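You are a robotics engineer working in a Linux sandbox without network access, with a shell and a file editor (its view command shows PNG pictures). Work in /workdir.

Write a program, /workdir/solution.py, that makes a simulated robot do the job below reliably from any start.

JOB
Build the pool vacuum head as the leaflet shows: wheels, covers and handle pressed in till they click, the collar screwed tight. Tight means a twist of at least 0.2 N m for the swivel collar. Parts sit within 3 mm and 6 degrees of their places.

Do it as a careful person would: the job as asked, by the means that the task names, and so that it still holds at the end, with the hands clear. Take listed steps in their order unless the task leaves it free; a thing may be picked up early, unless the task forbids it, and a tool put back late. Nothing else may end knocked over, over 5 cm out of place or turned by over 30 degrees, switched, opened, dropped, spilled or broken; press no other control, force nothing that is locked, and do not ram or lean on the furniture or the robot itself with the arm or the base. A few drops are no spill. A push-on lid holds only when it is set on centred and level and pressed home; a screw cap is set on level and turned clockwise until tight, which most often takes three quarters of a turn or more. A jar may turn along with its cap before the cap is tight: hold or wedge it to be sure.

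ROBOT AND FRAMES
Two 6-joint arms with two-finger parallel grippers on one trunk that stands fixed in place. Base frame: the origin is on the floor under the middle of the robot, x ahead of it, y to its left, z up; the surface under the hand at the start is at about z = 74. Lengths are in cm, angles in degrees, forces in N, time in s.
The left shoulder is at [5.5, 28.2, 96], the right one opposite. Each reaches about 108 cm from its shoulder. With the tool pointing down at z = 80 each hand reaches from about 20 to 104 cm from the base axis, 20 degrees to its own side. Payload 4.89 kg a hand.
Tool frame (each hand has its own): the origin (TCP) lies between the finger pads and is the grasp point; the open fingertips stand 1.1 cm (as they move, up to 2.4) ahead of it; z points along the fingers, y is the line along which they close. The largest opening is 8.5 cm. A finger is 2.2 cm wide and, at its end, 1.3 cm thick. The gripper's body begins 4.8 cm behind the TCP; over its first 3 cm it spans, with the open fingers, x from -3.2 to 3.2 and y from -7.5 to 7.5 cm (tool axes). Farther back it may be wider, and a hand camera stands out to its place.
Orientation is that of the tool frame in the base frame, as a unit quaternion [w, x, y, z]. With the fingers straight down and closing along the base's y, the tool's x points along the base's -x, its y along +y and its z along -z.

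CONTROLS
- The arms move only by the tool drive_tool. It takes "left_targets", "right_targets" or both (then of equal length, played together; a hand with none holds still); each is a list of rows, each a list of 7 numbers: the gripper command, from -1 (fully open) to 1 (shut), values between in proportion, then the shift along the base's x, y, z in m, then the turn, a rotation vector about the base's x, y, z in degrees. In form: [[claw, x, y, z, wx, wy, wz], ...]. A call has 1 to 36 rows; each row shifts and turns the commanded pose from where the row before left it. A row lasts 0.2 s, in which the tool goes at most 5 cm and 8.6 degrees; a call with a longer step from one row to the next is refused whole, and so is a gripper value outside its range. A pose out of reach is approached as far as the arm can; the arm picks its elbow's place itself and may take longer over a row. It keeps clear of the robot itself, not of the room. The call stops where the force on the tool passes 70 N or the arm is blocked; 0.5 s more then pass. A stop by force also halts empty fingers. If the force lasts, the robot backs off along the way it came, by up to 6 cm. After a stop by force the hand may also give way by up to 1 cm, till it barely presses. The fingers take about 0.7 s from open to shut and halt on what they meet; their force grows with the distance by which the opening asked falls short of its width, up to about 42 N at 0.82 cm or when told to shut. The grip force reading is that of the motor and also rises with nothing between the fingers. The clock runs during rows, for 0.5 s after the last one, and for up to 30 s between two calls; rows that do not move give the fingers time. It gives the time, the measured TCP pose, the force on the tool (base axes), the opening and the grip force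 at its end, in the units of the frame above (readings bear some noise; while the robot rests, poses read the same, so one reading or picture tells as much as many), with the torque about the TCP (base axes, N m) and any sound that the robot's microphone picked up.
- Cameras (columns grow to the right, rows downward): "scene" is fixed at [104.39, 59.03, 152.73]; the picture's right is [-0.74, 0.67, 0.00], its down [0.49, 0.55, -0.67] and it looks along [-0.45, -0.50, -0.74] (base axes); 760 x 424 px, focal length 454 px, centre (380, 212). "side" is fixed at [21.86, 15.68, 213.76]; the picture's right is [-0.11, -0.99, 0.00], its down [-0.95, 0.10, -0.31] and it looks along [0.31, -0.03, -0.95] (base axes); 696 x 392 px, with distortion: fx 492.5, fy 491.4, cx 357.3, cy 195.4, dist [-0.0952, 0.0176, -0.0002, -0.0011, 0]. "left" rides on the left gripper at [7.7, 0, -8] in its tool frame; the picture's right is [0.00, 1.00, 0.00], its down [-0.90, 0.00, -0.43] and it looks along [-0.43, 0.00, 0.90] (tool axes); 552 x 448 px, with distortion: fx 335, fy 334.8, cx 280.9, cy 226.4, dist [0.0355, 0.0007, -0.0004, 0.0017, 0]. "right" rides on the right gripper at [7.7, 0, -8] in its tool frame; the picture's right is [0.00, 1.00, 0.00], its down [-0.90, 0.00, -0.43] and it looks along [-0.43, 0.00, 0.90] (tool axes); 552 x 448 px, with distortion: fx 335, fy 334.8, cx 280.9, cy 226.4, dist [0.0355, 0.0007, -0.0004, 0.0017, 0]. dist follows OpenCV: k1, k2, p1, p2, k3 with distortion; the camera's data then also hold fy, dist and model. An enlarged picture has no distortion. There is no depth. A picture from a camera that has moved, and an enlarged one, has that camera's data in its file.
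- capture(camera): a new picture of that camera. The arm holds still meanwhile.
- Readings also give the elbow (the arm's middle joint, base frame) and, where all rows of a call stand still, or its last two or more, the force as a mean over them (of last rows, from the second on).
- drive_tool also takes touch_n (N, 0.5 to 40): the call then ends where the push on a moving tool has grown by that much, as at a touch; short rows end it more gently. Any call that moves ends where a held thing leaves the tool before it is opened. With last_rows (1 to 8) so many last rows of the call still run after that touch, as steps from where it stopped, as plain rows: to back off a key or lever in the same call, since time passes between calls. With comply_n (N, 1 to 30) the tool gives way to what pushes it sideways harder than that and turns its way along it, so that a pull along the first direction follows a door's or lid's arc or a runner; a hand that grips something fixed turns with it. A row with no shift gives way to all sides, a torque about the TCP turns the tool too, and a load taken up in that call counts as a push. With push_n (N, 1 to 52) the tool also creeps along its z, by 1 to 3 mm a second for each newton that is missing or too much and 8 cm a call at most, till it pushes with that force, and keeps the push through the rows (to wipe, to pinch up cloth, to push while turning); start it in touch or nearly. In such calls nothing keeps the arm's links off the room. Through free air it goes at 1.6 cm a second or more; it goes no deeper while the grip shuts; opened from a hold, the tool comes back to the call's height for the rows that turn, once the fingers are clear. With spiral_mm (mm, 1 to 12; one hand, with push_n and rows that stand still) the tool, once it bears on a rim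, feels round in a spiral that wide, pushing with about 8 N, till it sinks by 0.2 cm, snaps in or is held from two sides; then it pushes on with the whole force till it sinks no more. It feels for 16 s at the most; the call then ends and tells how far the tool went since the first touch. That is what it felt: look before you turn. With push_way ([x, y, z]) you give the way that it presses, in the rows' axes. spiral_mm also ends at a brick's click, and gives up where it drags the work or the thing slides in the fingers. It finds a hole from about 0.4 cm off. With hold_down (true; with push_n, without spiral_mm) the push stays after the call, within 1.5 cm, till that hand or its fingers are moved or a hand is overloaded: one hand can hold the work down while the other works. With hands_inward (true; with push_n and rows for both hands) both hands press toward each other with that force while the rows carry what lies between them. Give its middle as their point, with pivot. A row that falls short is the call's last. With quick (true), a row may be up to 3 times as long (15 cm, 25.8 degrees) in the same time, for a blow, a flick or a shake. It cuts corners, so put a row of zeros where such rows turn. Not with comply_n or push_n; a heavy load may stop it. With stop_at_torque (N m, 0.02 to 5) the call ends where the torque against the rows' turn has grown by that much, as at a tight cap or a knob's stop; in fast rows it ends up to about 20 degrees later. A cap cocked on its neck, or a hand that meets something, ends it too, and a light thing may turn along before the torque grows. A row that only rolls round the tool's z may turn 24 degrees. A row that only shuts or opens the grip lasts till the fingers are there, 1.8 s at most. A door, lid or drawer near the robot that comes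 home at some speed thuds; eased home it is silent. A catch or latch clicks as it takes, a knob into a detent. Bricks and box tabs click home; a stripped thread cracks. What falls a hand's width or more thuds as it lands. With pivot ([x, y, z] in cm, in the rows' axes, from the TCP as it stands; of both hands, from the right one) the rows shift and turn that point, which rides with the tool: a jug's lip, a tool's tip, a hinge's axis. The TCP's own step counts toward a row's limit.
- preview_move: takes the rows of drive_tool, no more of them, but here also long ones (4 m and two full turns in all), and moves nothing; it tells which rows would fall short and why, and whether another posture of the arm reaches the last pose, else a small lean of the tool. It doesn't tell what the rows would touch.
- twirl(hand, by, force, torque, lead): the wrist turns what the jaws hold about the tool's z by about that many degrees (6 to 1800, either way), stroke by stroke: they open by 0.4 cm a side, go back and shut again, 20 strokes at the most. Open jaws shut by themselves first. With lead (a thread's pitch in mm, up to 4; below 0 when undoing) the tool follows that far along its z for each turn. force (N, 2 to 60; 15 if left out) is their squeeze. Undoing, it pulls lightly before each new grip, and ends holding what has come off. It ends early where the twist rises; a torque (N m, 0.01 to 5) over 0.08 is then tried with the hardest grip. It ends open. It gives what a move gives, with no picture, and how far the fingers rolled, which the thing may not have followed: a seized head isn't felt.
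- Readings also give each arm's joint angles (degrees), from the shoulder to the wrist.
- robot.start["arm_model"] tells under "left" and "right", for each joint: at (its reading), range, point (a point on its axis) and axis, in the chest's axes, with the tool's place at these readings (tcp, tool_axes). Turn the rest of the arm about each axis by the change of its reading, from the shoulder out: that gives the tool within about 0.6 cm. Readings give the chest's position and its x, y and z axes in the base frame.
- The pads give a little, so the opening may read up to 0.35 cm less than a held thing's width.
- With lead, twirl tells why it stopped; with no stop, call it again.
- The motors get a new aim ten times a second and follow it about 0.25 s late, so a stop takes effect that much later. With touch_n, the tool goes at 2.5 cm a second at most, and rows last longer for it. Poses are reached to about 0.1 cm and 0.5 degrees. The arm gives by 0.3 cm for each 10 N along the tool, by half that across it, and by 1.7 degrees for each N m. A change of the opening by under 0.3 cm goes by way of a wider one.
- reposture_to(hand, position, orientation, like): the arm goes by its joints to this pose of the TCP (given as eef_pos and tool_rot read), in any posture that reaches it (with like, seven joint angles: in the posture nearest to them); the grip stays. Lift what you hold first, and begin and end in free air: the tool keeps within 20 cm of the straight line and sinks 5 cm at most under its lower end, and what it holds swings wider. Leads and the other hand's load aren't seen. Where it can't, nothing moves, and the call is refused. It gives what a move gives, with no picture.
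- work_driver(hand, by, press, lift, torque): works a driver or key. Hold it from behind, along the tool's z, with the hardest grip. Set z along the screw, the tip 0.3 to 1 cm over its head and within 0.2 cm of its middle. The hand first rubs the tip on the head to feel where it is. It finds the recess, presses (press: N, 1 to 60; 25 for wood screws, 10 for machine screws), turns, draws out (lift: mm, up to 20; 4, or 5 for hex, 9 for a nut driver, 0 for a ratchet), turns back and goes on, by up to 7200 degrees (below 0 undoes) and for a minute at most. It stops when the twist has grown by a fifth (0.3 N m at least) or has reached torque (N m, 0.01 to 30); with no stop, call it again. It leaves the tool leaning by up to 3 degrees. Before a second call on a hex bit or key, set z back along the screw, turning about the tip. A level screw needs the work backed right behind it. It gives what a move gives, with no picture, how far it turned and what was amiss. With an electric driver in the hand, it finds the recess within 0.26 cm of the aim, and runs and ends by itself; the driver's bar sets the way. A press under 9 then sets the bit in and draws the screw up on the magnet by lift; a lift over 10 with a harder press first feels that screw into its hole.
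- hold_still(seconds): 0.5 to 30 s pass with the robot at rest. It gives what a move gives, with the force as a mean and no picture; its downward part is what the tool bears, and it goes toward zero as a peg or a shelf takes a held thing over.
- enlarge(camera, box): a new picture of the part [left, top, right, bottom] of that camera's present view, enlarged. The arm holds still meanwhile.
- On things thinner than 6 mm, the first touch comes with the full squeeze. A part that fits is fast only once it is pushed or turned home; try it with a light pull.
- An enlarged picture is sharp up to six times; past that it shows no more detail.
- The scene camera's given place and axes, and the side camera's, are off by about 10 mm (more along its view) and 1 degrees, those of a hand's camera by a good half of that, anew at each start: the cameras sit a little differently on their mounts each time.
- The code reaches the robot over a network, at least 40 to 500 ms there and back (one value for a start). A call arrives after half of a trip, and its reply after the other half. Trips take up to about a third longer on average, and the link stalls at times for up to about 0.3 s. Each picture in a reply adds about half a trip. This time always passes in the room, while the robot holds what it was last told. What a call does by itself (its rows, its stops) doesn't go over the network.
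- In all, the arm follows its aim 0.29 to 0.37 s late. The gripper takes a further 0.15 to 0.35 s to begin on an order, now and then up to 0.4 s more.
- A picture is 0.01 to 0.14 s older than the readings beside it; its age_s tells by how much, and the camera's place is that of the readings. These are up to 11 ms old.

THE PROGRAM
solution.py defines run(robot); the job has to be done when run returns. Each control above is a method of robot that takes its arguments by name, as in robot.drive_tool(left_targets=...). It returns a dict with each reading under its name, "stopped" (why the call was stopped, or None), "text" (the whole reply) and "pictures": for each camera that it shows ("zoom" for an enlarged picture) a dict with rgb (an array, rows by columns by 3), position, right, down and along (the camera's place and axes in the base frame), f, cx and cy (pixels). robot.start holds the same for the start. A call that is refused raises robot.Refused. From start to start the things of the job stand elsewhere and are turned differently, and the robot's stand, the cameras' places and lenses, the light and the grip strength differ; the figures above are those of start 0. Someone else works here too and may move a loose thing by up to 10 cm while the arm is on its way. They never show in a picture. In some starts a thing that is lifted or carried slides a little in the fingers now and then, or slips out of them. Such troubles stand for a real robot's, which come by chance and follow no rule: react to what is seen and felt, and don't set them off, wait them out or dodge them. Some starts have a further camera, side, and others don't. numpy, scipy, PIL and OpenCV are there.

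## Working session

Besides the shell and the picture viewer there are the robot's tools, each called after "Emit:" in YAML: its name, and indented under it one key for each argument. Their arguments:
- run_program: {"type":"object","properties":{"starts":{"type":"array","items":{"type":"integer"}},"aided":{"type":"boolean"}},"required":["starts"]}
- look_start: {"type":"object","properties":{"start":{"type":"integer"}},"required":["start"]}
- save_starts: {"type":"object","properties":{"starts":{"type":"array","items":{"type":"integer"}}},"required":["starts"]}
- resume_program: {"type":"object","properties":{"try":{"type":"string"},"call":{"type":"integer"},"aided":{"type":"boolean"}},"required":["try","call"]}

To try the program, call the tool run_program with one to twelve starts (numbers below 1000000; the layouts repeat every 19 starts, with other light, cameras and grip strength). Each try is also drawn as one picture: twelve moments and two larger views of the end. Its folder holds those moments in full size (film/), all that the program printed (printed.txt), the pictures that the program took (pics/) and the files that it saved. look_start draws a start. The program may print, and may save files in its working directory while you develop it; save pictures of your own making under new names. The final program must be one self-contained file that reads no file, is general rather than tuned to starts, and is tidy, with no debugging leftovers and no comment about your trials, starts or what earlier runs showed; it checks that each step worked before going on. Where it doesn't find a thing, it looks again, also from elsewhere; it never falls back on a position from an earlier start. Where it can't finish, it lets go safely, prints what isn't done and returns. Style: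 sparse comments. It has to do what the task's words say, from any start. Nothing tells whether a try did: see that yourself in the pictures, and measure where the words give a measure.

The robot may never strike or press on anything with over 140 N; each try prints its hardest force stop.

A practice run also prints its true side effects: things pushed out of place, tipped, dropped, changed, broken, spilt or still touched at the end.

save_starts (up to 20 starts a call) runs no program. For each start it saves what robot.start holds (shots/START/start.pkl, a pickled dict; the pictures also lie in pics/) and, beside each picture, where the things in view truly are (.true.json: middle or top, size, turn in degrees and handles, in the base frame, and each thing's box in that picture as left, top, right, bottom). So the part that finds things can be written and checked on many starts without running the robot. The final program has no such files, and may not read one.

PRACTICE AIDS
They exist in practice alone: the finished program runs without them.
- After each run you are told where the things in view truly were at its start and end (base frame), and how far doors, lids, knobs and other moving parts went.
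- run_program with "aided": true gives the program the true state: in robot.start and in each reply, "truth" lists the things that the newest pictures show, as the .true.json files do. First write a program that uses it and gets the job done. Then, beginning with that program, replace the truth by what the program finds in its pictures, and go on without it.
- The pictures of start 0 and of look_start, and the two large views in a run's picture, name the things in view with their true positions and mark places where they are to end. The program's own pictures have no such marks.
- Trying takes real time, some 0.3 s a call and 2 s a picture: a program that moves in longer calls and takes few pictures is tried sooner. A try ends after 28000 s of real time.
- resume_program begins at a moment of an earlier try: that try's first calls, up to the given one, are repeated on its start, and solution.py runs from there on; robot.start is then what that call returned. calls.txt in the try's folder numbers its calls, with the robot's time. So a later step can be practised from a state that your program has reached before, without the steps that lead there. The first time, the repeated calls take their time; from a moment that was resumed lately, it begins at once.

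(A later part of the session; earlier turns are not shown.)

```bash
cd /workdir && cat src/g_job*
```

```text
# ---------------------------------------------------------------- the job

TABLE_NEAR = 74.0
TOUCH, HOLD_DOWN = 4, 15
TORQUE, PITCH = 0.45, 3.0


def above(T, height):
    return shifted(T, height * EZ)


def seating_error(kind, seat, T):
    """How far a pose is from a seat, in cm and degrees, for the nearest of the turns that look alike."""
    turns_left, axis = (inverse(seat) @ T @ kind.likes)[:, :3, :3], kind.shape.axis
    if axis.any():
        return apart(seat, T), min(angle_between(axis, R @ axis) for R in turns_left)
    return apart(seat, T), np.linalg.norm(turn_vector(turns_left), axis=1).min()


class Job:
    def __init__(self, robot):
        self.rig = Rig(robot)
        self.hands = [Hand(self.rig, side) for side in ('left', 'right')]
        self.scene = Scene()
        self.tight = False

    # ---- moving

    def move(self, hand, goal, but=(), beside=()):
        """Takes the hand through free air; before the table is surveyed it stays high and goes straight."""
        if self.scene.top is None:
            stopped = hand.go(goal)
        else:
            stopped = hand.follow(Planner(self.scene, hand, but, beside).route(goal))
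        if stopped:
            raise Trouble(f'the {hand.side} hand did not get through: {stopped}')
        if apart(hand.T, goal) > 2:
            hand.barred.append((*hand.solve(goal).joints[0, :2], 7))
            raise Trouble(f'the {hand.side} hand fell short')
        if hand.part and not hand.holds:
            raise Trouble(f'the {hand.part.kind.name} slipped out')

    def home(self, hand):
        return pose(hand.base + [32, hand.sign * 12.2, 9], facing(0))

    def park(self, hand):
        if apart(hand.T, self.home(hand)) > 3:
            self.move(hand, self.home(hand))

    def travel(self, hand, goal, but=()):
        for other in self.hands:
            if other is not hand:
                self.park(other)
        self.move(hand, goal, but)

    def lower(self, hand, goal, start, step, beyond=0.0):
        """Feels its way down from start above the goal; returns at what height it met something."""
        heights = np.linspace(start, -beyond, int((start + beyond) / step) + 2)[1:]
        stopped = hand.follow([above(goal, z) for z in heights], touch_n=TOUCH)
        return hand.T[2, 3] - goal[2, 3] if stopped else -np.inf

    def back_off(self, hand, height):
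        hand.take_over()
        hand.go(hand.within_reach(above(hand.aim, height)), 2)

    def let_go(self, hand):
        hand.grip(hand.width + RELEASE)
        hand.part = None
        self.back_off(hand, LIFT)

    # ---- looking

    def look(self, hand):
        view = hand.view()
        self.scene.review(view)
        return view

    def survey(self):
        """Finds the plate, calibrates both hand cameras on it, and maps the table."""
        pictures = self.rig.robot.start['pictures']
        self.spot_plate([hand.view(pictures[hand.side]) for hand in self.hands] + [View(pictures['scene'], np.eye(4))])
        views = []
        for hand in self.hands:
            views += self.calibrate(hand) + self.overview(hand)
        self.scene.find_fixtures(views)
        self.scene.leads = self.scene.find_parts(views, self.scene.plate[:3, 3] + 8 * EX, 60, fallen=False)

    def spot_plate(self, views):
        centre = np.array([65, 0, TABLE_NEAR + PLATE_HEIGHT])
        for hand in [*self.hands, None]:
            self.scene.plate, score = sweep(views, PLATE_MARKS, centre, 50, range(0, 180, 5))
            if score > 0.45:
                return
            if hand:
                views = views + self.overview(hand, centre)
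        raise Trouble('the plate is not to be seen')

    def calibrate(self, hand):
        scene = self.scene
        for attempt in range(3):
            views = []
            hand.mount[:] = np.eye(4)
            for yaw, pitch in ((-80, 0), (0, 25), (0, -20), (80, 0)):
                middle = scene.plate[:3, 3]
                R = facing(hand.bearing(middle) + hand.sign * yaw * (1 - 0.15 * attempt), pitch)
                self.travel(hand, hand.within_reach(looking_at(middle, 30, R)))
                views.append(hand.view())
            if scene.calibrate_on(views):
                return views
            picture = self.rig.call('capture', camera='scene')['pictures']['scene']
            self.spot_plate([views[-1], View(picture, np.eye(4))])
        raise Trouble(f'the {hand.side} camera could not be calibrated')

    def overview(self, hand, centre=None):
        x, y, z = self.scene.plate[:3, 3] if centre is None else centre
        views = []
        if self.scene.top is None:
            self.travel(hand, hand.within_reach(pose((*hand.T[:2, 3], z + 29.6), facing(0))))
        for ahead, aside in ((-10, 14), (14, 14), (14, 38), (-10, 38)):
            at = x + ahead, np.clip(y + hand.sign * aside, -54, 54), z + 29.6
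            self.travel(hand, hand.within_reach(pose(at, facing(0))))
            views.append(hand.view())
        return views

    def nearer_hand(self, point):
        return min(self.hands, key=lambda hand: np.linalg.norm(hand.base - point) - 8 * (hand is self.rig.mover))

    def views_of(self, place, hand=None, distance=28):
        """Yields views of a place from one side after another."""
        hand = hand or self.nearer_hand(place)
        for T in Planner(self.scene, hand).viewpoints(place, distance):
            try:
                self.travel(hand, T)
            except Trouble:
                if hand.part:
                    raise
            else:
                yield self.look(hand)

    def relocate_plate(self, hand):
        scene = self.scene
        for view in self.views_of(scene.plate[:3, 3], hand, 34):
            hiding = [(hand.part.kind.shape, hand.T @ hand.part.T)] if hand.part else []
            score, T = scene.plate_in(view, 16, hiding=hiding)
            DEBUG('relocate', score, T[:3, 3], yaw_of(T))
            if score > 0.48:
                scene.plate = above(T, scene.plate[2, 3] - T[2, 3])
                return
        raise Trouble('the plate is not where it was')

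    def follow_leads(self, least_score):
        """Looks closely at the places where parts were lost or something unknown showed."""
        scene = self.scene
        for _ in range(6):
            if not (scene.leads and scene.missing()):
                break
            place = np.array([*scene.leads.pop(0)[:2], scene.table + 1])
            views = list(itertools.islice(self.views_of(place), 3))
            doubts = scene.find_parts(views, place, 18, least_score)
            scene.leads += [doubt for doubt in doubts if np.linalg.norm(doubt - place) > 6]
        scene.leads = []

    def find(self, kind):
        """The loose parts of a kind; while none is known, the whole table is searched, ever less strictly."""
        scene, least_scores = self.scene, [SURE, 0.38, 0.35, 0.32]
        self.follow_leads(SURE)
        while not (parts := [part for part in scene.loose if part.kind is kind]):
            if not least_scores:
                raise Impasse(f'a {kind.name} is nowhere to be seen')
            views = [view for hand in self.hands for view in self.overview(hand)]
            scene.leads += scene.find_parts(views, scene.plate[:3, 3] + 8 * EX, 60, least_scores[0])
            self.follow_leads(least_scores.pop(0))
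        return parts

    def refine(self, part, view, span):
        """Corrects a loose part's pose from a close view; False where it is not there."""
        shape, others = part.kind.shape, self.scene.parts_near(part.T[:3, 3], 8, [part])
        others += [(PLATE, self.scene.plate), *self.scene.leaflets()]
        yaws = [0] if abs(part.T[2, :3] @ shape.axis) > 0.9 else range(-30, 31, 10)
        poses = [turned(part.T, turn(EZ, yaw)) for yaw in yaws]
        starts = [part.T, search(shape, poses, lattice((span, span, 0), 0.2), [view], others)[0][1]]
        fits = [fit(shape, T, [view], (0.3, 0.2, 0.12), LEVEL, others) for T in starts]
        scores = [likeness(shape, T, [view], others) for T in fits]
        best = fits[int(scores[1] > scores[0] + 0.02)]
        DEBUG('  refine', np.array(scores), best[:2, 3] - part.T[:2, 3], yaw_of(best @ inverse(part.T)))
        if max(scores) > 0.28:
            part.T = best
        return max(scores) > 0.28

    def see_plate(self, view, hiding=()):
        """Corrects the plate's pose from a close view; returns how much too high that view shows things."""
        score, T = self.scene.plate_in(view, 0, hiding=hiding)
        bias = T[2, 3] - self.scene.plate[2, 3]
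        DEBUG('  plate', score, T[:3, 3] - self.scene.plate[:3, 3], yaw_of(T @ inverse(self.scene.plate)))
        if score < 0.42:
            return None
        self.scene.plate = above(pose(T[:3, 3], turn(EZ, yaw_of(T))), -bias)
        return bias

    def see_held(self, hand, view, bias):
        """Corrects the held part's place in the fingers, where it may have slid."""
        shape, expected, R = hand.part.kind.shape, above(hand.T @ hand.part.T, bias), hand.T[:3, :3]

        def sought(axis, angles, shifts):
            poses = [turned(expected, turn(axis, angle)) for angle in angles]
            return search(shape, poses, shifts, [view], slack=0.2)[0][1]

        reaches, sliding = (0.25, 0.15, 0.1), stiffness((0.5, 0.1, 0.5), (0.3, 10, 0.3), R)
        spun = sought(EZ, range(-15, 16, 5), lattice((0.3, 0.3, 0), 0.1))
        slid = sought(R[:, 1], range(-24, 25, 6), lattice((1.2, 0, 1.2), 0.2) @ R.T)
        fits = [fit(shape, T, [view], reaches) for T in (expected, spun)]
        fits += [fit(shape, T, [view], reaches, sliding) for T in (fits[0], slid)]
        sideways = [abs((T - expected)[:3, 3] @ R[:, 0]) for T in fits[2:]]  # one view cannot tell this from depth
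        scores = np.array([agreement(shape, T, [view]) for T in fits]) + np.r_[0.08, 0.05, -0.3 * np.array(sideways)]
        DEBUG('  held', scores, *[np.r_[(T[:3, 3] - expected[:3, 3]) @ R, turn_vector(T[:3, :3] @ expected[:3, :3].T) @ R] for T in (fits[0], fits[1 + scores[1:].argmax()])])
        if scores.max() < 0.3:
            raise Trouble('it does not show in the fingers as expected')
        hand.part.T = inverse(hand.T) @ above(fits[scores.argmax()], -bias)

    def view_of_seat(self, hand, seat):
        """A close view of a seat that also fixes the plate's pose, with its bias."""
        view = self.look(hand)
        if (bias := self.see_plate(view)) is not None:
            return view, bias
        self.relocate_plate(hand)
        for view in self.views_of((self.scene.plate @ seat)[:3, 3], hand, 22):
            if (bias := self.see_plate(view)) is not None:
                return view, bias
        raise Trouble('the plate does not show clearly')

    def sits_right(self, part, view, bias):
        scene, shape = self.scene, part.kind.shape
        others = scene.on_plate([part]) + [(PLATE, scene.plate)]
        expected = above(scene.plate @ part.T, bias)
        fits = [fit(shape, expected, [view], (0.3, 0.2, 0.12), held, others) for held in (LEVEL, SETTLED)]
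        scores = [agreement(shape, T, [view], others) for T in fits]
        off, askew = seating_error(part.kind, expected, fits[int(scores[1] > scores[0] + 0.15)])
        DEBUG('  seated', part.kind.name, np.array(scores), *[np.array(seating_error(part.kind, expected, T)) for T in fits])
        one_side_up = np.radians(askew) * np.ptp(shape.skin[:, 1])
        return max(scores) > 0.3 and off < 0.3 and one_side_up < 0.4

    def inspect(self, hand, seat):
        """Looks at the unfastened parts round a seat; those that sit badly count as loose again."""
        view, bias = self.view_of_seat(hand, seat)
        astray = [part for part in self.scene.unfastened(seat) if not self.sits_right(part, view, bias)]
        self.scene.loosen(astray)
        if astray:
            raise Trouble(f'the {astray[0].kind.name} does not sit right')

    # ---- handling

    def pick(self, plan):
        scene, hand, part = self.scene, plan.hand, plan.part
        planner = Planner(scene, hand, [part])
        wide = gripper_at(plan.width + 2 * RELEASE)
        roomy = all(wide.room(above(part.T @ plan.grasp, z), planner.obstacles) > 0.4 for z in (0, 2, 4))
        hand.opening = plan.width + RELEASE * (1 + roomy)
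        self.travel(hand, above(part.T @ plan.grasp, LIFT), [part])
        view = self.look(hand)
        if part in scene.loose and not self.refine(part, view, 1.2):
            scene.lose(part)
        if part not in scene.loose:
            raise Trouble('it is not where it was')
        goal = part.T @ plan.grasp
        if Planner(scene, hand, [part]).crowding(goal, plan.width, plan.margin - 0.2) == np.inf:
            raise Trouble('the fingers have no room round it')
        clear = min(apply(part.T, part.kind.shape.skin)[:, 2].max() - wide.lowest(goal) + 0.6, LIFT - 0.5)
        hand.go(above(goal, clear), 2)
        if self.lower(hand, goal, clear, 0.4) > 0.45 - plan.margin:
            scene.lose(part)
            raise Trouble('the fingers met something on the way down')
        held = inverse(plan.grasp)
        hand.grip(0)
        held[[0, 2], 3] = (inverse(hand.T) @ part.T)[[0, 2], 3]
        hand.part, hand.width = Part(part.kind, held), plan.width
        scene.loose.remove(part)
        DEBUG('  gap', hand.gap, inverse(hand.T)[:3] @ goal[:, 3])
        if not hand.holds:
            raise Trouble('the fingers did not close on it')

    def set_down(self, hand, spots):
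        scene, part = self.scene, hand.part
        _, target = Planner(scene, hand).placing(part.kind, inverse(part.T), hand.width, spots)
        if target is None:
            raise Trouble('there is nowhere to set it down')
        self.travel(hand, above(target @ inverse(part.T), 3))
        self.see_held(hand, self.look(hand), 0)
        goal = target @ inverse(part.T)
        if np.linalg.norm((goal - hand.T)[:3, :3]) > 0.3:
            raise Trouble('it has turned in the fingers')
        if (hand.go(above(goal, 1.5), 0.5, touch_n=TOUCH) or not -1 < self.lower(hand, goal, 1.5, 0.15, 1.2) < 0.8
                or not hand.holds):
            raise Trouble('it did not come down on the table')
        scene.loose.append(Part(part.kind, target))
        self.let_go(hand)

    def line_up(self, hand, seat):
        """Holds the part over its seat and looks at both; returns the tool's pose that seats it."""
        scene, part = self.scene, hand.part
        for _ in range(3):
            goal = seat_goal(scene, seat, FITTING_LEAN + 5)
            _, target = Planner(scene, hand).placing(part.kind, inverse(part.T), hand.width, goal)
            if target is None:
                raise Trouble('this grasp does not reach the seat')
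            target = inverse(scene.plate) @ target
            highest = max(apply(T, shape.skin)[:, 2].max() for shape, T in [(PLATE, scene.plate)] + scene.on_plate())
            hover = above(scene.plate @ target, highest + 0.7 - part.kind.shape.lowest(scene.plate @ target))
            hover = hover @ inverse(part.T)
            if np.linalg.norm((hover - hand.T)[:2]) < 0.6:
                hand.go(hover, 1.5)
            else:
                self.travel(hand, hover)
            view = self.look(hand)
            if not hand.holds:
                raise Trouble('it slipped out')
            bias = self.see_plate(view, [(part.kind.shape, hand.T @ part.T)])
            if bias is None:
                self.relocate_plate(hand)
                continue
            self.see_held(hand, view, bias)
            goal = scene.plate @ target @ inverse(part.T)
            if np.linalg.norm((goal - hand.T)[:3, :3]) < 0.15:
                return goal
        raise Trouble('it could not be lined up with its seat')

    def press(self, hand):
        """Presses ever harder till the part clicks."""
        for force in (10, 20, 30):
            if 'snap' in hand.heard or not hand.holds:
                break
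            hand.follow([above(hand.aim, -z) for z in np.arange(0.1, 0.9 + force / 25, 0.1)], touch_n=force)
            DEBUG('  press', force, hand.T[:3, 3], hand.read('ft_force'), hand.heard)

    def insert(self, hand, seat):
        kind = hand.part.kind
        for nudge in (0, 0, 0.12, -0.12):
            goal = self.line_up(hand, seat)
            goal = shifted(goal, nudge * goal[:3, 0] * [1, 1, 0])
            hand.heard = ''
            if hand.go(above(goal, kind.rise + 0.4), 0.5, touch_n=TOUCH):
                DEBUG('  early touch', hand.T[:3, 3] - goal[:3, 3])
                continue
            high = self.lower(hand, goal, kind.rise + 0.4, 0.14, 0.6)
            DEBUG('  lowered', high, hand.T[:3, 3] - goal[:3, 3], hand.read('ft_force'), hand.heard)
            if kind.clicks and -0.6 < high < 0.9:
                self.press(hand)
            if 'snap' in hand.heard:
                return
            if not hand.holds:
                raise Trouble('it slipped out')
            if not kind.clicks and -0.45 < high < 0.17:
                return
            self.back_off(hand, goal[2, 3] + kind.rise + 0.6 - hand.T[2, 3])
        self.scene.loosen(self.scene.unfastened(seat))
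        raise Trouble('it would not go in')

    def mount(self, plan, seat):
        self.pick(plan)
        self.insert(plan.hand, seat)
        self.scene.fitted.append(Part(plan.part.kind, seat))
        self.let_go(plan.hand)
        self.inspect(plan.hand, seat)

    def hold_plate(self, hand, beside):
        rest = Planner(self.scene, hand, beside=beside).rest_on_plate()
        if rest is None:
            raise Trouble('the other hand finds no hold on the plate')
        hand.opening = 0
        self.move(hand, above(rest, 5), beside=beside)
        if not -0.5 < self.lower(hand, rest, 5, 0.25, 0.8) < 0.5:
            raise Trouble('the other hand missed the plate')
        hand.drive([np.zeros(6)] * 6, push_n=HOLD_DOWN, push_way=[0, 0, -1], hold_down=True)
        DEBUG('  holding', hand.T[:3, 3] - rest[:3, 3], hand.read('ft_force'), lean_of(rest))

    def screw(self, hand, grasp):
        """Turns the collar, with the grasp given in the plate's frame; True where the twist rose as it should."""
        self.see_plate(self.look(hand))
        goal = self.scene.plate @ grasp
        hand.go(above(goal, 4.5), 2)
        if self.lower(hand, goal, 4.5, 0.3) > 0.2:
            raise Trouble('the fingers met something on the way down')
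        return any('torque' in hand.twirl(by=300, force=25, torque=TORQUE, lead=PITCH) for _ in range(4))

    def collar_height(self, hand, collar):
        scene = self.scene
        view, bias = self.view_of_seat(hand, collar.T)
        others, heights = scene.on_plate([collar]), np.arange(COLLAR_TIGHT - 0.2, COLLAR_SET_ON + 0.3, 0.05)
        scores = [agreement(COLLAR.shape, scene.plate @ pose((*BOSS, z + bias)), [view], others) for z in heights]
        DEBUG('  collar', np.array(scores), heights[np.argmax(scores)])
        return heights[np.argmax(scores)]

    def tighten(self):
        """Screws the collar home while the other hand keeps the plate from turning along."""
        scene = self.scene
        collar = next(part for part in scene.fitted if part.kind is COLLAR)
        boss, ends = (scene.plate @ collar.T)[:3, 3], apply(scene.plate, np.array([15 * EX, -15 * EX]))
        beside = [(TWIRLING, above(scene.plate, z), 1.0) for z in (0, LIFT)]
        first = self.nearer_hand(boss)
        for hand, other in sorted(itertools.permutations(self.hands), key=lambda pair: pair[0] is not first):
            planner = Planner(scene, hand, [collar])
            goal = planner.over_collar(collar)
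            if (goal is not None and TWIRLING.room(scene.plate, planner.movable) > 1
                    and Planner(scene, other, beside=beside).rest_on_plate() is not None):
                break
        else:
            if not self.relay(scene.loose, first, [boss, *ends]):
                raise Trouble('there is no room for it')
            return
        DEBUG('tighten', hand.side, 't', self.rig.reading['t'], 'call', len(_LOG))
        grasp = inverse(scene.plate) @ goal
        hand.opening = COLLAR.grips[0][2] + RELEASE
        self.travel(hand, above(goal, LIFT))
        self.inspect(hand, collar.T)
        self.travel(hand, above(scene.plate @ grasp, LIFT))
        try:
            self.hold_plate(other, beside)
            resisted = self.screw(hand, grasp)
        finally:
            for each in (other, hand):
                if each.T[2, 3] < scene.table + 10:
                    self.back_off(each, LIFT)
            self.move(other, self.home(other), beside=beside)
        collar.T = pose((*BOSS, self.collar_height(hand, collar)))
        self.tight = resisted and collar.T[2, 3] < COLLAR_TIGHT + 0.27
        if not self.tight:
            raise Trouble('the collar is not tight yet')

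    # ---- deciding

    def cheapest(self, parts, goal_for, ignored=(), margin=ROOMY):
        best = None
        for part in parts:
            goal = goal_for(part)
            for hand in sorted(self.hands, key=lambda hand: np.linalg.norm(hand.base - part.T[:3, 3])):
                change = 3 * (hand is not self.rig.mover)
                limit = best.cost - change if best else np.inf
                plan = Planner(self.scene, hand, [part, *ignored]).plan(part, goal, limit, margin)
                best = plan._replace(cost=plan.cost + change) if plan else best
        return best

    def relay(self, parts, fitter, away_from=(), margin=ROOMY):
        """Sets one of the parts down elsewhere, within the fitter's reach; False where none can be taken."""
        goals = {part: table_goal(self.scene, part, fitter, [part.T[:3, 3], *away_from]) for part in parts}
        plan = self.cheapest(parts, goals.get, margin=margin)
        if plan:
            DEBUG('relay', plan.part.kind.name, plan.hand.side, plan.part.T[:3, 3], margin, 'call', len(_LOG))
            self.pick(plan)
            self.set_down(plan.hand, goals[plan.part])
        return bool(plan)

    def make_room(self, parts, goal_for, seat_place, margin=ROOMY):
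        """Moves a neighbour that keeps one of the parts from its goal; False where there is none."""
        for part in parts:
            places = [part.T[:3, 3], seat_place]
            near = [other for other in self.scene.loose
                    if other is not part and np.linalg.norm(other.T[:3, 3] - places, axis=1).min() < 20]
            if near and self.cheapest([part], goal_for, near, margin):
                for other in near[:]:
                    fewer = [each for each in near if each is not other]
                    near = fewer if fewer and self.cheapest([part], goal_for, fewer, margin) else near
                if self.relay(near, self.nearer_hand(near[0].T[:3, 3]), places):
                    return True
        return False

    def advance(self, kind):
        """Fits one part of the kind, or else moves a part so that this can be done."""
        scene, parts = self.scene, self.find(kind)
        strays = [part for part in parts if PLATE.distance(apply(inverse(scene.plate), part.T[None, :3, 3]))[0] < 2
                  and kind.shape.lowest(part.T) > scene.table + 0.5]
        parts = strays[:1] or parts
        middle = pose(np.mean([part.T[:3, 3] for part in parts], 0))
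        seat = (min if strays else max)(scene.open_seats(kind), key=lambda seat: apart(scene.plate @ seat, middle))
        goal, place = seat_goal(scene, seat, FITTING_LEAN), (scene.plate @ seat)[:3, 3]
        fitter = min(self.hands, key=lambda hand: np.linalg.norm(hand.base - place))

        def elsewhere(part):
            return table_goal(scene, part, fitter, [part.T[:3, 3]])

        if plan := self.cheapest(parts, lambda _: goal):
            DEBUG(kind.name, plan.hand.side, plan.part.T[:3, 3], 'cost', plan.cost, 'lean', lean_of(plan.part.T @ plan.grasp), 't', self.rig.reading['t'], 'call', len(_LOG))
            self.mount(plan, seat)
        elif not (self.make_room(parts, lambda _: goal, place)
                  or any(self.relay(parts, fitter, margin=margin) or self.make_room(parts, elsewhere, place, margin)
                         for margin in (ROOMY, -0.1, -0.35, -0.6))):
            for part in [part for part in scene.loose if apart(part.T, parts[0].T) < 10]:
                scene.lose(part)
            raise Trouble('there is no way to take hold of it')

    def recover(self):
        """Gets the hands empty and off the work, noting where a dropped part is to be sought."""
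        for hand in self.hands:
            for _ in range(2):
                if hand.holds:
                    try:
                        self.set_down(hand, table_goal(self.scene, Part(hand.part.kind, hand.T), hand))
                    except Trouble as trouble:
                        print(f'setting down: {trouble}')
            if hand.holds:
                self.lower(hand, hand.aim, 0, 0.4, hand.T[2, 3] - self.scene.table)
            if hand.part:
                self.scene.leads.insert(0, (hand.lately @ hand.part.T)[:3, 3])
                hand.grip(max(hand.gap, hand.width) + RELEASE)
                hand.part = None
            if hand.T[2, 3] < self.scene.table + 12:
                self.back_off(hand, LIFT)

    def steps_left(self):
        """What is still to do, in the leaflet's order: (name, action, most tries)."""
        steps = []
        for kind in KINDS:
            if self.scene.open_seats(kind):
                advance = functools.partial(self.advance, kind)
                steps.append((f'fitting the {kind.name}', advance, 3 * len(kind.seats) + 7))
            if kind is COLLAR and not self.tight:
                steps.append(('tightening the collar', self.tighten, 5))
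        return steps

    def build(self):
        self.survey()
        tries = Counter()
        while steps := self.steps_left():
            name, act, most_tries = steps[0]
            tries[name] += 1
            if tries[name] > most_tries:
                raise Impasse(f'{name} failed too often')
            try:
                act()
            except SETBACKS as trouble:
                print(f'{name}: {trouble}')
                self.recover()

    def withdraw(self):
        self.recover()
        for hand in sorted(self.hands, key=lambda hand: hand is not self.rig.mover):
            self.park(hand)


def run(robot):
    job = Job(robot)
    for stage in (job.build, job.withdraw):
        try:
            stage()
        except (Impasse, *SETBACKS) as trouble:
            print(f'Stopped: {trouble}')
    left = [name for name, _, _ in job.steps_left()]
    print('Not done: ' + ', '.join(left) if left else 'The vacuum head is built.')
```

```bash
cd /workdir && cat src/a_geometry.py src/b_parts.py
```

```text
"""Builds the pool vacuum head: wheels, weights, covers, swivel, collar, handle.

Lengths are in cm and angles in degrees; poses are 4 x 4 matrices in the base frame.
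"""
import copy
import functools
import itertools
from collections import Counter, namedtuple

import cv2
import numpy as np
from scipy.spatial import cKDTree
from scipy.spatial.transform import Rotation

EX, EY, EZ = np.eye(3)


# ---------------------------------------------------------------- geometry

def turn(axis, angle):
    return cv2.Rodrigues(np.radians(angle) * np.asarray(axis, float))[0]


def turn_vector(R):
    return np.degrees(Rotation.from_matrix(R).as_rotvec())


def angle_between(a, b):
    return np.degrees(np.arccos(np.clip(unit(a) @ unit(b), -1, 1)))


def unit(v):
    return v / np.sqrt(np.einsum('...i,...i', v, v) + 1e-24)[..., None]


def pose(at=(0, 0, 0), R=None):
    T = np.eye(4)
    T[:3, 3] = at
    if R is not None:
        T[:3, :3] = R
    return T


def inverse(T):
    return pose(-T[:3, :3].T @ T[:3, 3], T[:3, :3].T)


def apply(T, points):
    return (points.reshape(-1, 3) @ T[:3, :3].T.copy() + T[:3, 3]).reshape(points.shape)


def shifted(T, by):
    return pose(T[:3, 3] + by, T[:3, :3])


def turned(T, R, about=None):
    about = T[:3, 3] if about is None else about
    return pose(about + R @ (T[:3, 3] - about), R @ T[:3, :3])


def twisted(T, twist):
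    return pose(T[:3, 3] + twist[:3], cv2.Rodrigues(twist[3:])[0] @ T[:3, :3])


def aligning(a, b):
    """The least turn that takes direction a to direction b."""
    axis = np.cross(a, b)
    if np.linalg.norm(axis) < 1e-9:
        axis = np.cross(a, EX if abs(a[0]) < 0.9 else EY)
    return turn(unit(axis), angle_between(a, b))


def yaw_of(T):
    return np.degrees(np.arctan2(T[1, 0], T[0, 0]))


def apart(A, B):
    return np.linalg.norm(A[:3, 3] - B[:3, 3])


def lattice(spans, step):
    axes = [step * np.arange(-round(span / step), round(span / step) + 1) for span in spans]
    return np.stack(np.meshgrid(*axes, indexing='ij'), -1).reshape(-1, 3)


class Solid:
    """A box, or a cylinder about its own z, with optional holes."""

    def __init__(self, half, at=(0, 0, 0), R=None, holes=()):
        self.round = len(half) == 2
        self.half = np.array([half[0], *half] if self.round else half, float)
        self.T = pose(at, R)
        self.back = inverse(self.T)
        self.holes = holes

    def span(self, starts, end):
        a = self.back[:3, :3] @ starts.T + self.back[:3, 3:]
        d = apply(self.back, end)[:, None] - a + 1e-9
        half = self.half[:, None]
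        t0, t1 = (-half - a) / d, (half - a) / d
        low, high = np.minimum(t0, t1).max(0), np.maximum(t0, t1).min(0)
        if self.round:
            dd = d[0] ** 2 + d[1] ** 2
            mid = -(a[0] * d[0] + a[1] * d[1]) / dd
            reach = np.sqrt(np.maximum(mid ** 2 - (a[0] ** 2 + a[1] ** 2 - half[0] ** 2) / dd, 0))
            low, high = np.maximum(low, mid - reach), np.minimum(high, mid + reach)
        return np.maximum(low, 0), np.minimum(high, 1)

    def crossing(self, starts, end):
        """The share of each line from starts to end that runs through the solid."""
        low, high = self.span(starts, end)
        share = np.maximum(high - low, 0)
        for hole in self.holes:
            a, b = hole.span(starts, end)
            share -= np.maximum(np.minimum(high, b) - np.maximum(low, a), 0)
        return share

    def distance(self, points):
        q = np.abs(self.back[:3, :3] @ points.T + self.back[:3, 3:])
        q = np.array([np.hypot(q[0], q[1]), q[2]]) - self.half[1:, None] if self.round else q - self.half[:, None]
        d = np.sqrt((np.maximum(q, 0) ** 2).sum(0)) + np.minimum(q.max(0), 0)
        for hole in self.holes:
            d = np.maximum(d, -hole.distance(points))
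        return d

    def skin(self, step):
        """Points on the outer surface."""
        x, y, z = (np.linspace(-h, h, int(2 * h / step) + 2) for h in self.half)
        points = np.stack(np.meshgrid(x, y, z), -1).reshape(-1, 3)
        points = points[(np.abs(points) > self.half - 1e-6).any(1)]
        if self.round:
            flat = points[:, :2]
            flat *= np.abs(flat).max(1, keepdims=True) / (np.linalg.norm(flat, axis=1, keepdims=True) + 1e-9)
        return apply(self.T, points)


def line(a, b, step=0.2):
    a, b = np.array(a, float), np.array(b, float)
    n = max(int(np.linalg.norm(b - a) / step), 1)
    t = (np.arange(n)[:, None] + 0.5) / n
    return np.concatenate([a + t * (b - a), 0 * t + unit(b - a)], 1)


def ring(radius, at, R=np.eye(3), step=0.2):
    t = np.linspace(0, 2 * np.pi, int(2 * np.pi * radius / step), endpoint=False)
    c, s, o = np.cos(t), np.sin(t), 0 * t
    return np.hstack([radius * np.stack([c, s, o], 1) @ R.T + at, np.stack([-s, c, o], 1) @ R.T])


def rectangle(hx, hy, at, corner=0.1, step=0.2):
    sides = [line((corner - hx, s * hy, 0), (hx - corner, s * hy, 0), step) for s in (-1, 1)]
    sides += [line((s * hx, corner - hy, 0), (s * hx, hy - corner, 0), step) for s in (-1, 1)]
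    return np.vstack(sides) + [*at, 0, 0, 0]


def box_edges(hx, hy, hz, at=(0, 0, 0)):
    posts = [line((x, y, 0.1 - hz), (x, y, hz - 0.1)) for x in (-hx, hx) for y in (-hy, hy)]
    return np.vstack(posts + [rectangle(hx, hy, (0, 0, z)) for z in (-hz, hz)]) + [*at, 0, 0, 0]


def hidden(points, eye, things):
    """Which of the points lie behind one of the things, given as (shape, pose)."""
    flags = np.zeros(len(points), bool)
    for shape, T in things:
        flags |= shape.hides(apply(inverse(T), points), apply(inverse(T), eye))
    return flags


class Shape:
    """Solids, with the edges that show on them (rows of point and direction) and, if it is round, its axis."""

    def __init__(self, solids, edges=(), barrels=(), axis=np.zeros(3), step=0.8):
        self.solids, self.axis, self.riders = solids, axis, ()
        self.edges = np.vstack([np.zeros((0, 6)), *edges])
        self.barrels = barrels
        self.skins = [solid.skin(step) for solid in solids]
        self.skin = np.vstack(self.skins)
        self.radius = np.linalg.norm(self.skin, axis=1).max()
        self.bounds = self.skin.min(0), self.skin.max(0)

    def carrying(self, riders):
        """The same shape with others, given as (shape, pose in its frame), that hide some of its edges."""
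        loaded = copy.copy(self)
        loaded.riders = riders
        return loaded

    def hides(self, points, eye):
        share = np.max([s.crossing(points, eye) for s in self.solids], 0)
        return (share * np.linalg.norm(points - eye, axis=1) > 0.2) | hidden(points, eye, self.riders)

    def distance(self, points):
        return np.min([s.distance(points) for s in self.solids], 0)

    def lowest(self, T):
        return (T[..., 2, :3] @ self.skin.T).min(-1) + T[..., 2, 3]

    def room(self, T, obstacles):
        """The least gap, up to 2, to obstacles given as rows of point and padding."""
        points, pads = apply(inverse(T), obstacles[:, :3]), obstacles[:, 3]
        near = np.maximum(self.bounds[0] - points, points - self.bounds[1]).T.max(0) < pads + 2
        return (self.distance(points[near]) - pads[near]).min(initial=2)

    def outline(self, eye):
        """The edges seen from eye, with the flanks of the round parts."""
        edges = [self.edges]
        for barrel in self.barrels:
            r, _, h = barrel.half
            x, y, _ = apply(barrel.back, eye)
            if np.hypot(x, y) > 1.5 * r:
                for side in (-1, 1):
                    t = np.arctan2(y, x) + side * np.arccos(r / np.hypot(x, y))
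                    ends = apply(barrel.T, np.array([[r * np.cos(t), r * np.sin(t), z] for z in (-h, h)]))
                    edges.append(line(*ends))
        edges = np.vstack(edges)
        along_sight = np.abs((unit(edges[:, :3] - eye) * edges[:, 3:]).sum(1))
        return edges[(along_sight < 0.95) & ~self.hides(edges[:, :3], eye)]


# ---------------------------------------------------------------- the kit

PLATE_HEIGHT = 1.4
SLOTS = [(x, y) for x in (-14, 14) for y in (-4, 4)]
BAYS = (-8.3, 8.3)
BOSS, FORK = (0, 2.6), (0, -5.2)
COLLAR_SET_ON, COLLAR_TIGHT = 1.85, 1.3
ALONG_X, ALONG_Y = turn(EY, 90), turn(EX, 90)


def plate_shape():
    """Origin in the middle of the top face, x along its length, y toward the boss."""
    holes = [Solid((0.873, 2.163, 2), (x, y, 0)) for x, y in SLOTS] + [Solid((1.54, 3), (*BOSS, 0))]
    solids = [Solid((16.48, 7.57, 0.235), (0, 0, -0.235), holes=holes),
              Solid((2.49, 0.85), (*BOSS, 0.85), holes=[holes[-1], Solid((2.11, 1), (*BOSS, 2.15))])]
    edges = [rectangle(16.48, 7.57, (0, 0, z), 1.2, 0.4) for z in (0, -0.47)]
    edges += [rectangle(0.873, 2.163, (x, y, 0)) for x, y in SLOTS]
    edges += [ring(r, (*BOSS, z)) for r, z in ((2.43, 1.7), (2.233, 1.7), (2.11, 1.15), (1.54, 1.15), (2.49, 0))]
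    for x, y, z in [(*slot, 1.455) for slot in SLOTS] + [(*FORK, 2.22)]:
        for side in (x - 1.12, x + 1.12):
            solids += [Solid((0.28, 1.4, 0.35), (side, y, 0.35)), Solid((0.28, 1.0, z / 2), (side, y, z / 2))]
            edges += [rectangle(0.245, 0.162, (side, y + s, z), 0.03, 0.1) for s in (-0.827, 0.827)]
    for x in BAYS:
        solids.append(Solid((2.375, 2.375, 0.23), (x, 0, 0.23), holes=[Solid((2.087, 2.087, 1), (x, 0, 0))]))
        edges += [rectangle(2.375, 2.375, (x, 0, 0)), rectangle(2.087, 2.087, (x, 0, 0), 0.3)]
    return Shape(solids, edges)


def wheel_shape():
    tyre, axle = Solid((2.0, 0.55), R=ALONG_X), Solid((0.3, 1.58), R=ALONG_X)
    rim = Solid((1.846, 0.704), R=ALONG_X, holes=[Solid((1.6, 1), R=ALONG_X)])
    rings = ((2.0, 0.55, 0.2), (1.846, 0.704, 0.2), (1.6, 0.704, 0.2), (0.3, 1.58, 0.1))
    edges = [ring(r, (s * x, 0, 0), ALONG_X, step) for r, x, step in rings for s in (-1, 1)]
    return Shape([tyre, rim, axle], edges, [tyre, axle], EX)


def weight_shape():
    return Shape([Solid((2.0, 0.9, 0.9))], [box_edges(1.98, 0.878, 0.878)])


def cover_shape():
    shell = Solid((2.8, 2.8, 1.15), holes=[Solid((2.45, 2.45, 1.15), (0, 0, -0.35))])
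    return Shape([shell], [box_edges(2.775, 2.775, 1.125), rectangle(2.45, 2.45, (0, 0, -1.15))])


def swivel_shape():
    bore = [Solid((1.546, 3))]
    tube, flange = Solid((1.85, 2.0), holes=bore), Solid((2.05, 0.245), (0, 0, -1.755), holes=bore)
    rings = ((1.76, 2), (1.546, 2), (1.546, -2), (2.05, -2), (2.05, -1.51), (1.85, -1.51))
    return Shape([tube, flange], [ring(r, (0, 0, z)) for r, z in rings], [tube, flange], EZ)


def collar_shape():
    body = Solid((2.87, 0.91), holes=[Solid((1.91, 2)), Solid((2.55, 0.91), (0, 0, -0.35))])
    rings = ((2.87, 0.91), (1.91, 0.91), (1.91, 0.56), (2.87, -0.91), (2.55, -0.91))
    return Shape([body], [ring(r, (0, 0, z)) for r, z in rings], [body], EZ)


def handle_shape():
    shaft, lug = Solid((1.35, 4.1), (0, 0, 1.8)), Solid((0.68, 1.06, 1.8), (0, 0, -4.1))
    pin, buttons = Solid((0.27, 1.56), (0, 0, -4.5), ALONG_X), Solid((0.33, 1.52), (0, 0, 3.98), ALONG_Y)
    edges = [rectangle(0.68, 1.06, (0, 0, -5.9)), ring(1.22, (0, 0, 5.9))]
    for s in (-1, 1):
        edges += [line((s * 0.68, y, -5.8), (s * 0.68, y, -2.9)) for y in (-1.06, 1.06)]
        edges += [ring(0.27, (s * 1.56, 0, -4.5), ALONG_X, 0.1), ring(0.33, (0, s * 1.52, 3.98), ALONG_Y, 0.1)]
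    return Shape([shaft, lug, pin, buttons], edges, [shaft, pin, buttons])


def leaflet_shape():
    """Origin in the middle of the foot of the board, which leans back along x."""
    R = turn(EY, 26)
    edges = [line((0, -21, 0.1), (0, 21, 0.1), 0.6)]
    edges += [line((0, y, 0), end + [0, y, 0], 0.6) for y in (-21, 21) for end in (34 * R[:, 2], 20 * EX)]
    return Shape([Solid((0.15, 21, 17.3), R @ [0.15, 0, 17.3], R), Solid((10, 21, 0.1), (10, 0, 0.1))], edges, step=1.5)


def leaflet_marks():
    board = np.array([(0.5 * z, y, z) for z in (1, 4, 8) for y in np.linspace(-19, 19, 11)])
    around = np.array([(x, y, 0) for x in (-1.2, -2.5) for y in np.linspace(-19, 19, 11)]
                      + [(0.5 * z, y, z) for z in (1, 4, 8) for y in (-24, -22.5, 22.5, 24)])
    return [('white', 0.5, board), ('table', -0.5, board), ('table', 0.5, around), ('grey', -0.5, around)]


def slab_marks(colour, hx, hy, z):
    inside = np.vstack([rectangle(hx - d, hy - d, (0, 0, z), step=1.5) for d in (0.6, 2)])
    around = np.vstack([rectangle(hx + d, hy + d, (0, 0, z), step=1.5) for d in (1, 2)])
    return [(colour, 1, inside[:, :3]), (colour, -1, around[:, :3])]


def turns(axis, count):
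    return [turn(axis, 360 * k / count) for k in range(count)]


class Kind:
    """A sort of part, with its origin in its middle and its axes as it sits on the plate.

    seats: its places on the plate; rise: how far above a seat it first can touch;
    likes: the turns that map it onto itself; rests: how it can lie other than upright;
    grips: (point, closing direction, width, cost).
    """

    def __init__(self, name, shape, seats, rise, likes, rests, grips, clicks=False):
        self.name, self.shape, self.rise, self.grips, self.clicks = name, shape, rise, grips, clicks
        self.seats = [pose(at) for at in seats]
        self.likes = np.array([pose(R=R) for R in likes])
        self.rests = [pose(-shape.lowest(pose(R=R)) * EZ, R) for R in [np.eye(3), *rests]]
        self.headings = [self.turned_about(rest) for rest in self.rests]

    def turned_about(self, rest):
        """The rest turned about the vertical, leaving out turns that look alike."""
        found = []
        for yaw in range(0, 360, 15):
            T = turned(rest, turn(EZ, yaw))
            if not any(np.abs(other @ self.likes - T).max((1, 2)).min() < 0.02 for other in found):
                found.append(T)
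        return found


PLATE, PLATE_MARKS = plate_shape(), slab_marks('blue', 16.5, 7.6, 0)
LEAFLET, LEAFLET_MARKS = leaflet_shape(), leaflet_marks()
LEAFLET_PADS = np.minimum(0.4 + 0.15 * LEAFLET.skin[:, 2], 2)
HOLDER = Shape([Solid((5.5, 10.75, 0.65), (0, 0, 0.65))], [box_edges(5.5, 10.75, 0.65, (0, 0, 0.65))])
HOLDER_MARKS = slab_marks('wood', 5.5, 10.75, 1.3)
TIPPED = [turn(EY, 90), turn(EY, 180)]
WHEEL = Kind('wheel', wheel_shape(), [(x, y, 0.7) for x, y in SLOTS], 2.75,
             [a @ b for a in turns(EZ, 2) for b in turns(EX, 30)], [turn(EY, 32), turn(EY, 61)],
             [((0, 0, 0), EY, 3.95, 0), ((0, 0, 0), EX, 3.15, 20)], clicks=True)
WEIGHT = Kind('weight', weight_shape(), [(x, y, 0.9) for x in BAYS for y in (1.1, -1.1)], 1.8,
              [a @ b for a in turns(EZ, 2) for b in turns(EX, 4)], TIPPED[:1],
              [((0, 0.3, 0), EX, 4.0, 0), ((0, 0, 0), EY, 1.8, 20)])
COVER = Kind('cover', cover_shape(), [(x, 0, 1.15) for x in BAYS], 1.8, turns(EZ, 4), TIPPED,
             [((0, 0, z), EY, 5.6, 30 * abs(z)) for z in (0, 0.6, -0.6)], clicks=True)
SWIVEL = Kind('swivel', swivel_shape(), [(*BOSS, 3.15)], 0.6, turns(EZ, 24), [turn(EY, 87), turn(EY, 180)],
              [((0, 0, 0.3), EY, 3.7, 0)])
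COLLAR = Kind('collar', collar_shape(), [(*BOSS, COLLAR_SET_ON)], 4.2, turns(EZ, 24), TIPPED,
              [((0, 0, z), EY, 5.85, 30 * abs(z)) for z in (0, 0.6, -0.6)])
HANDLE = Kind('handle', handle_shape(), [(*FORK, 5.9)], 2.25, turns(EZ, 2),
              [turn(EY, 90) @ turn(EZ, a) for a in (45, 135, 0, 90)],
              [((0, 0, 2.4), EX, 2.7, 0)] + [((0, 0, 0.6), R @ EX, 2.7, 10) for R in turns(EZ, 24)[:12]],
              clicks=True)
KINDS = (WHEEL, WEIGHT, COVER, SWIVEL, COLLAR, HANDLE)
```

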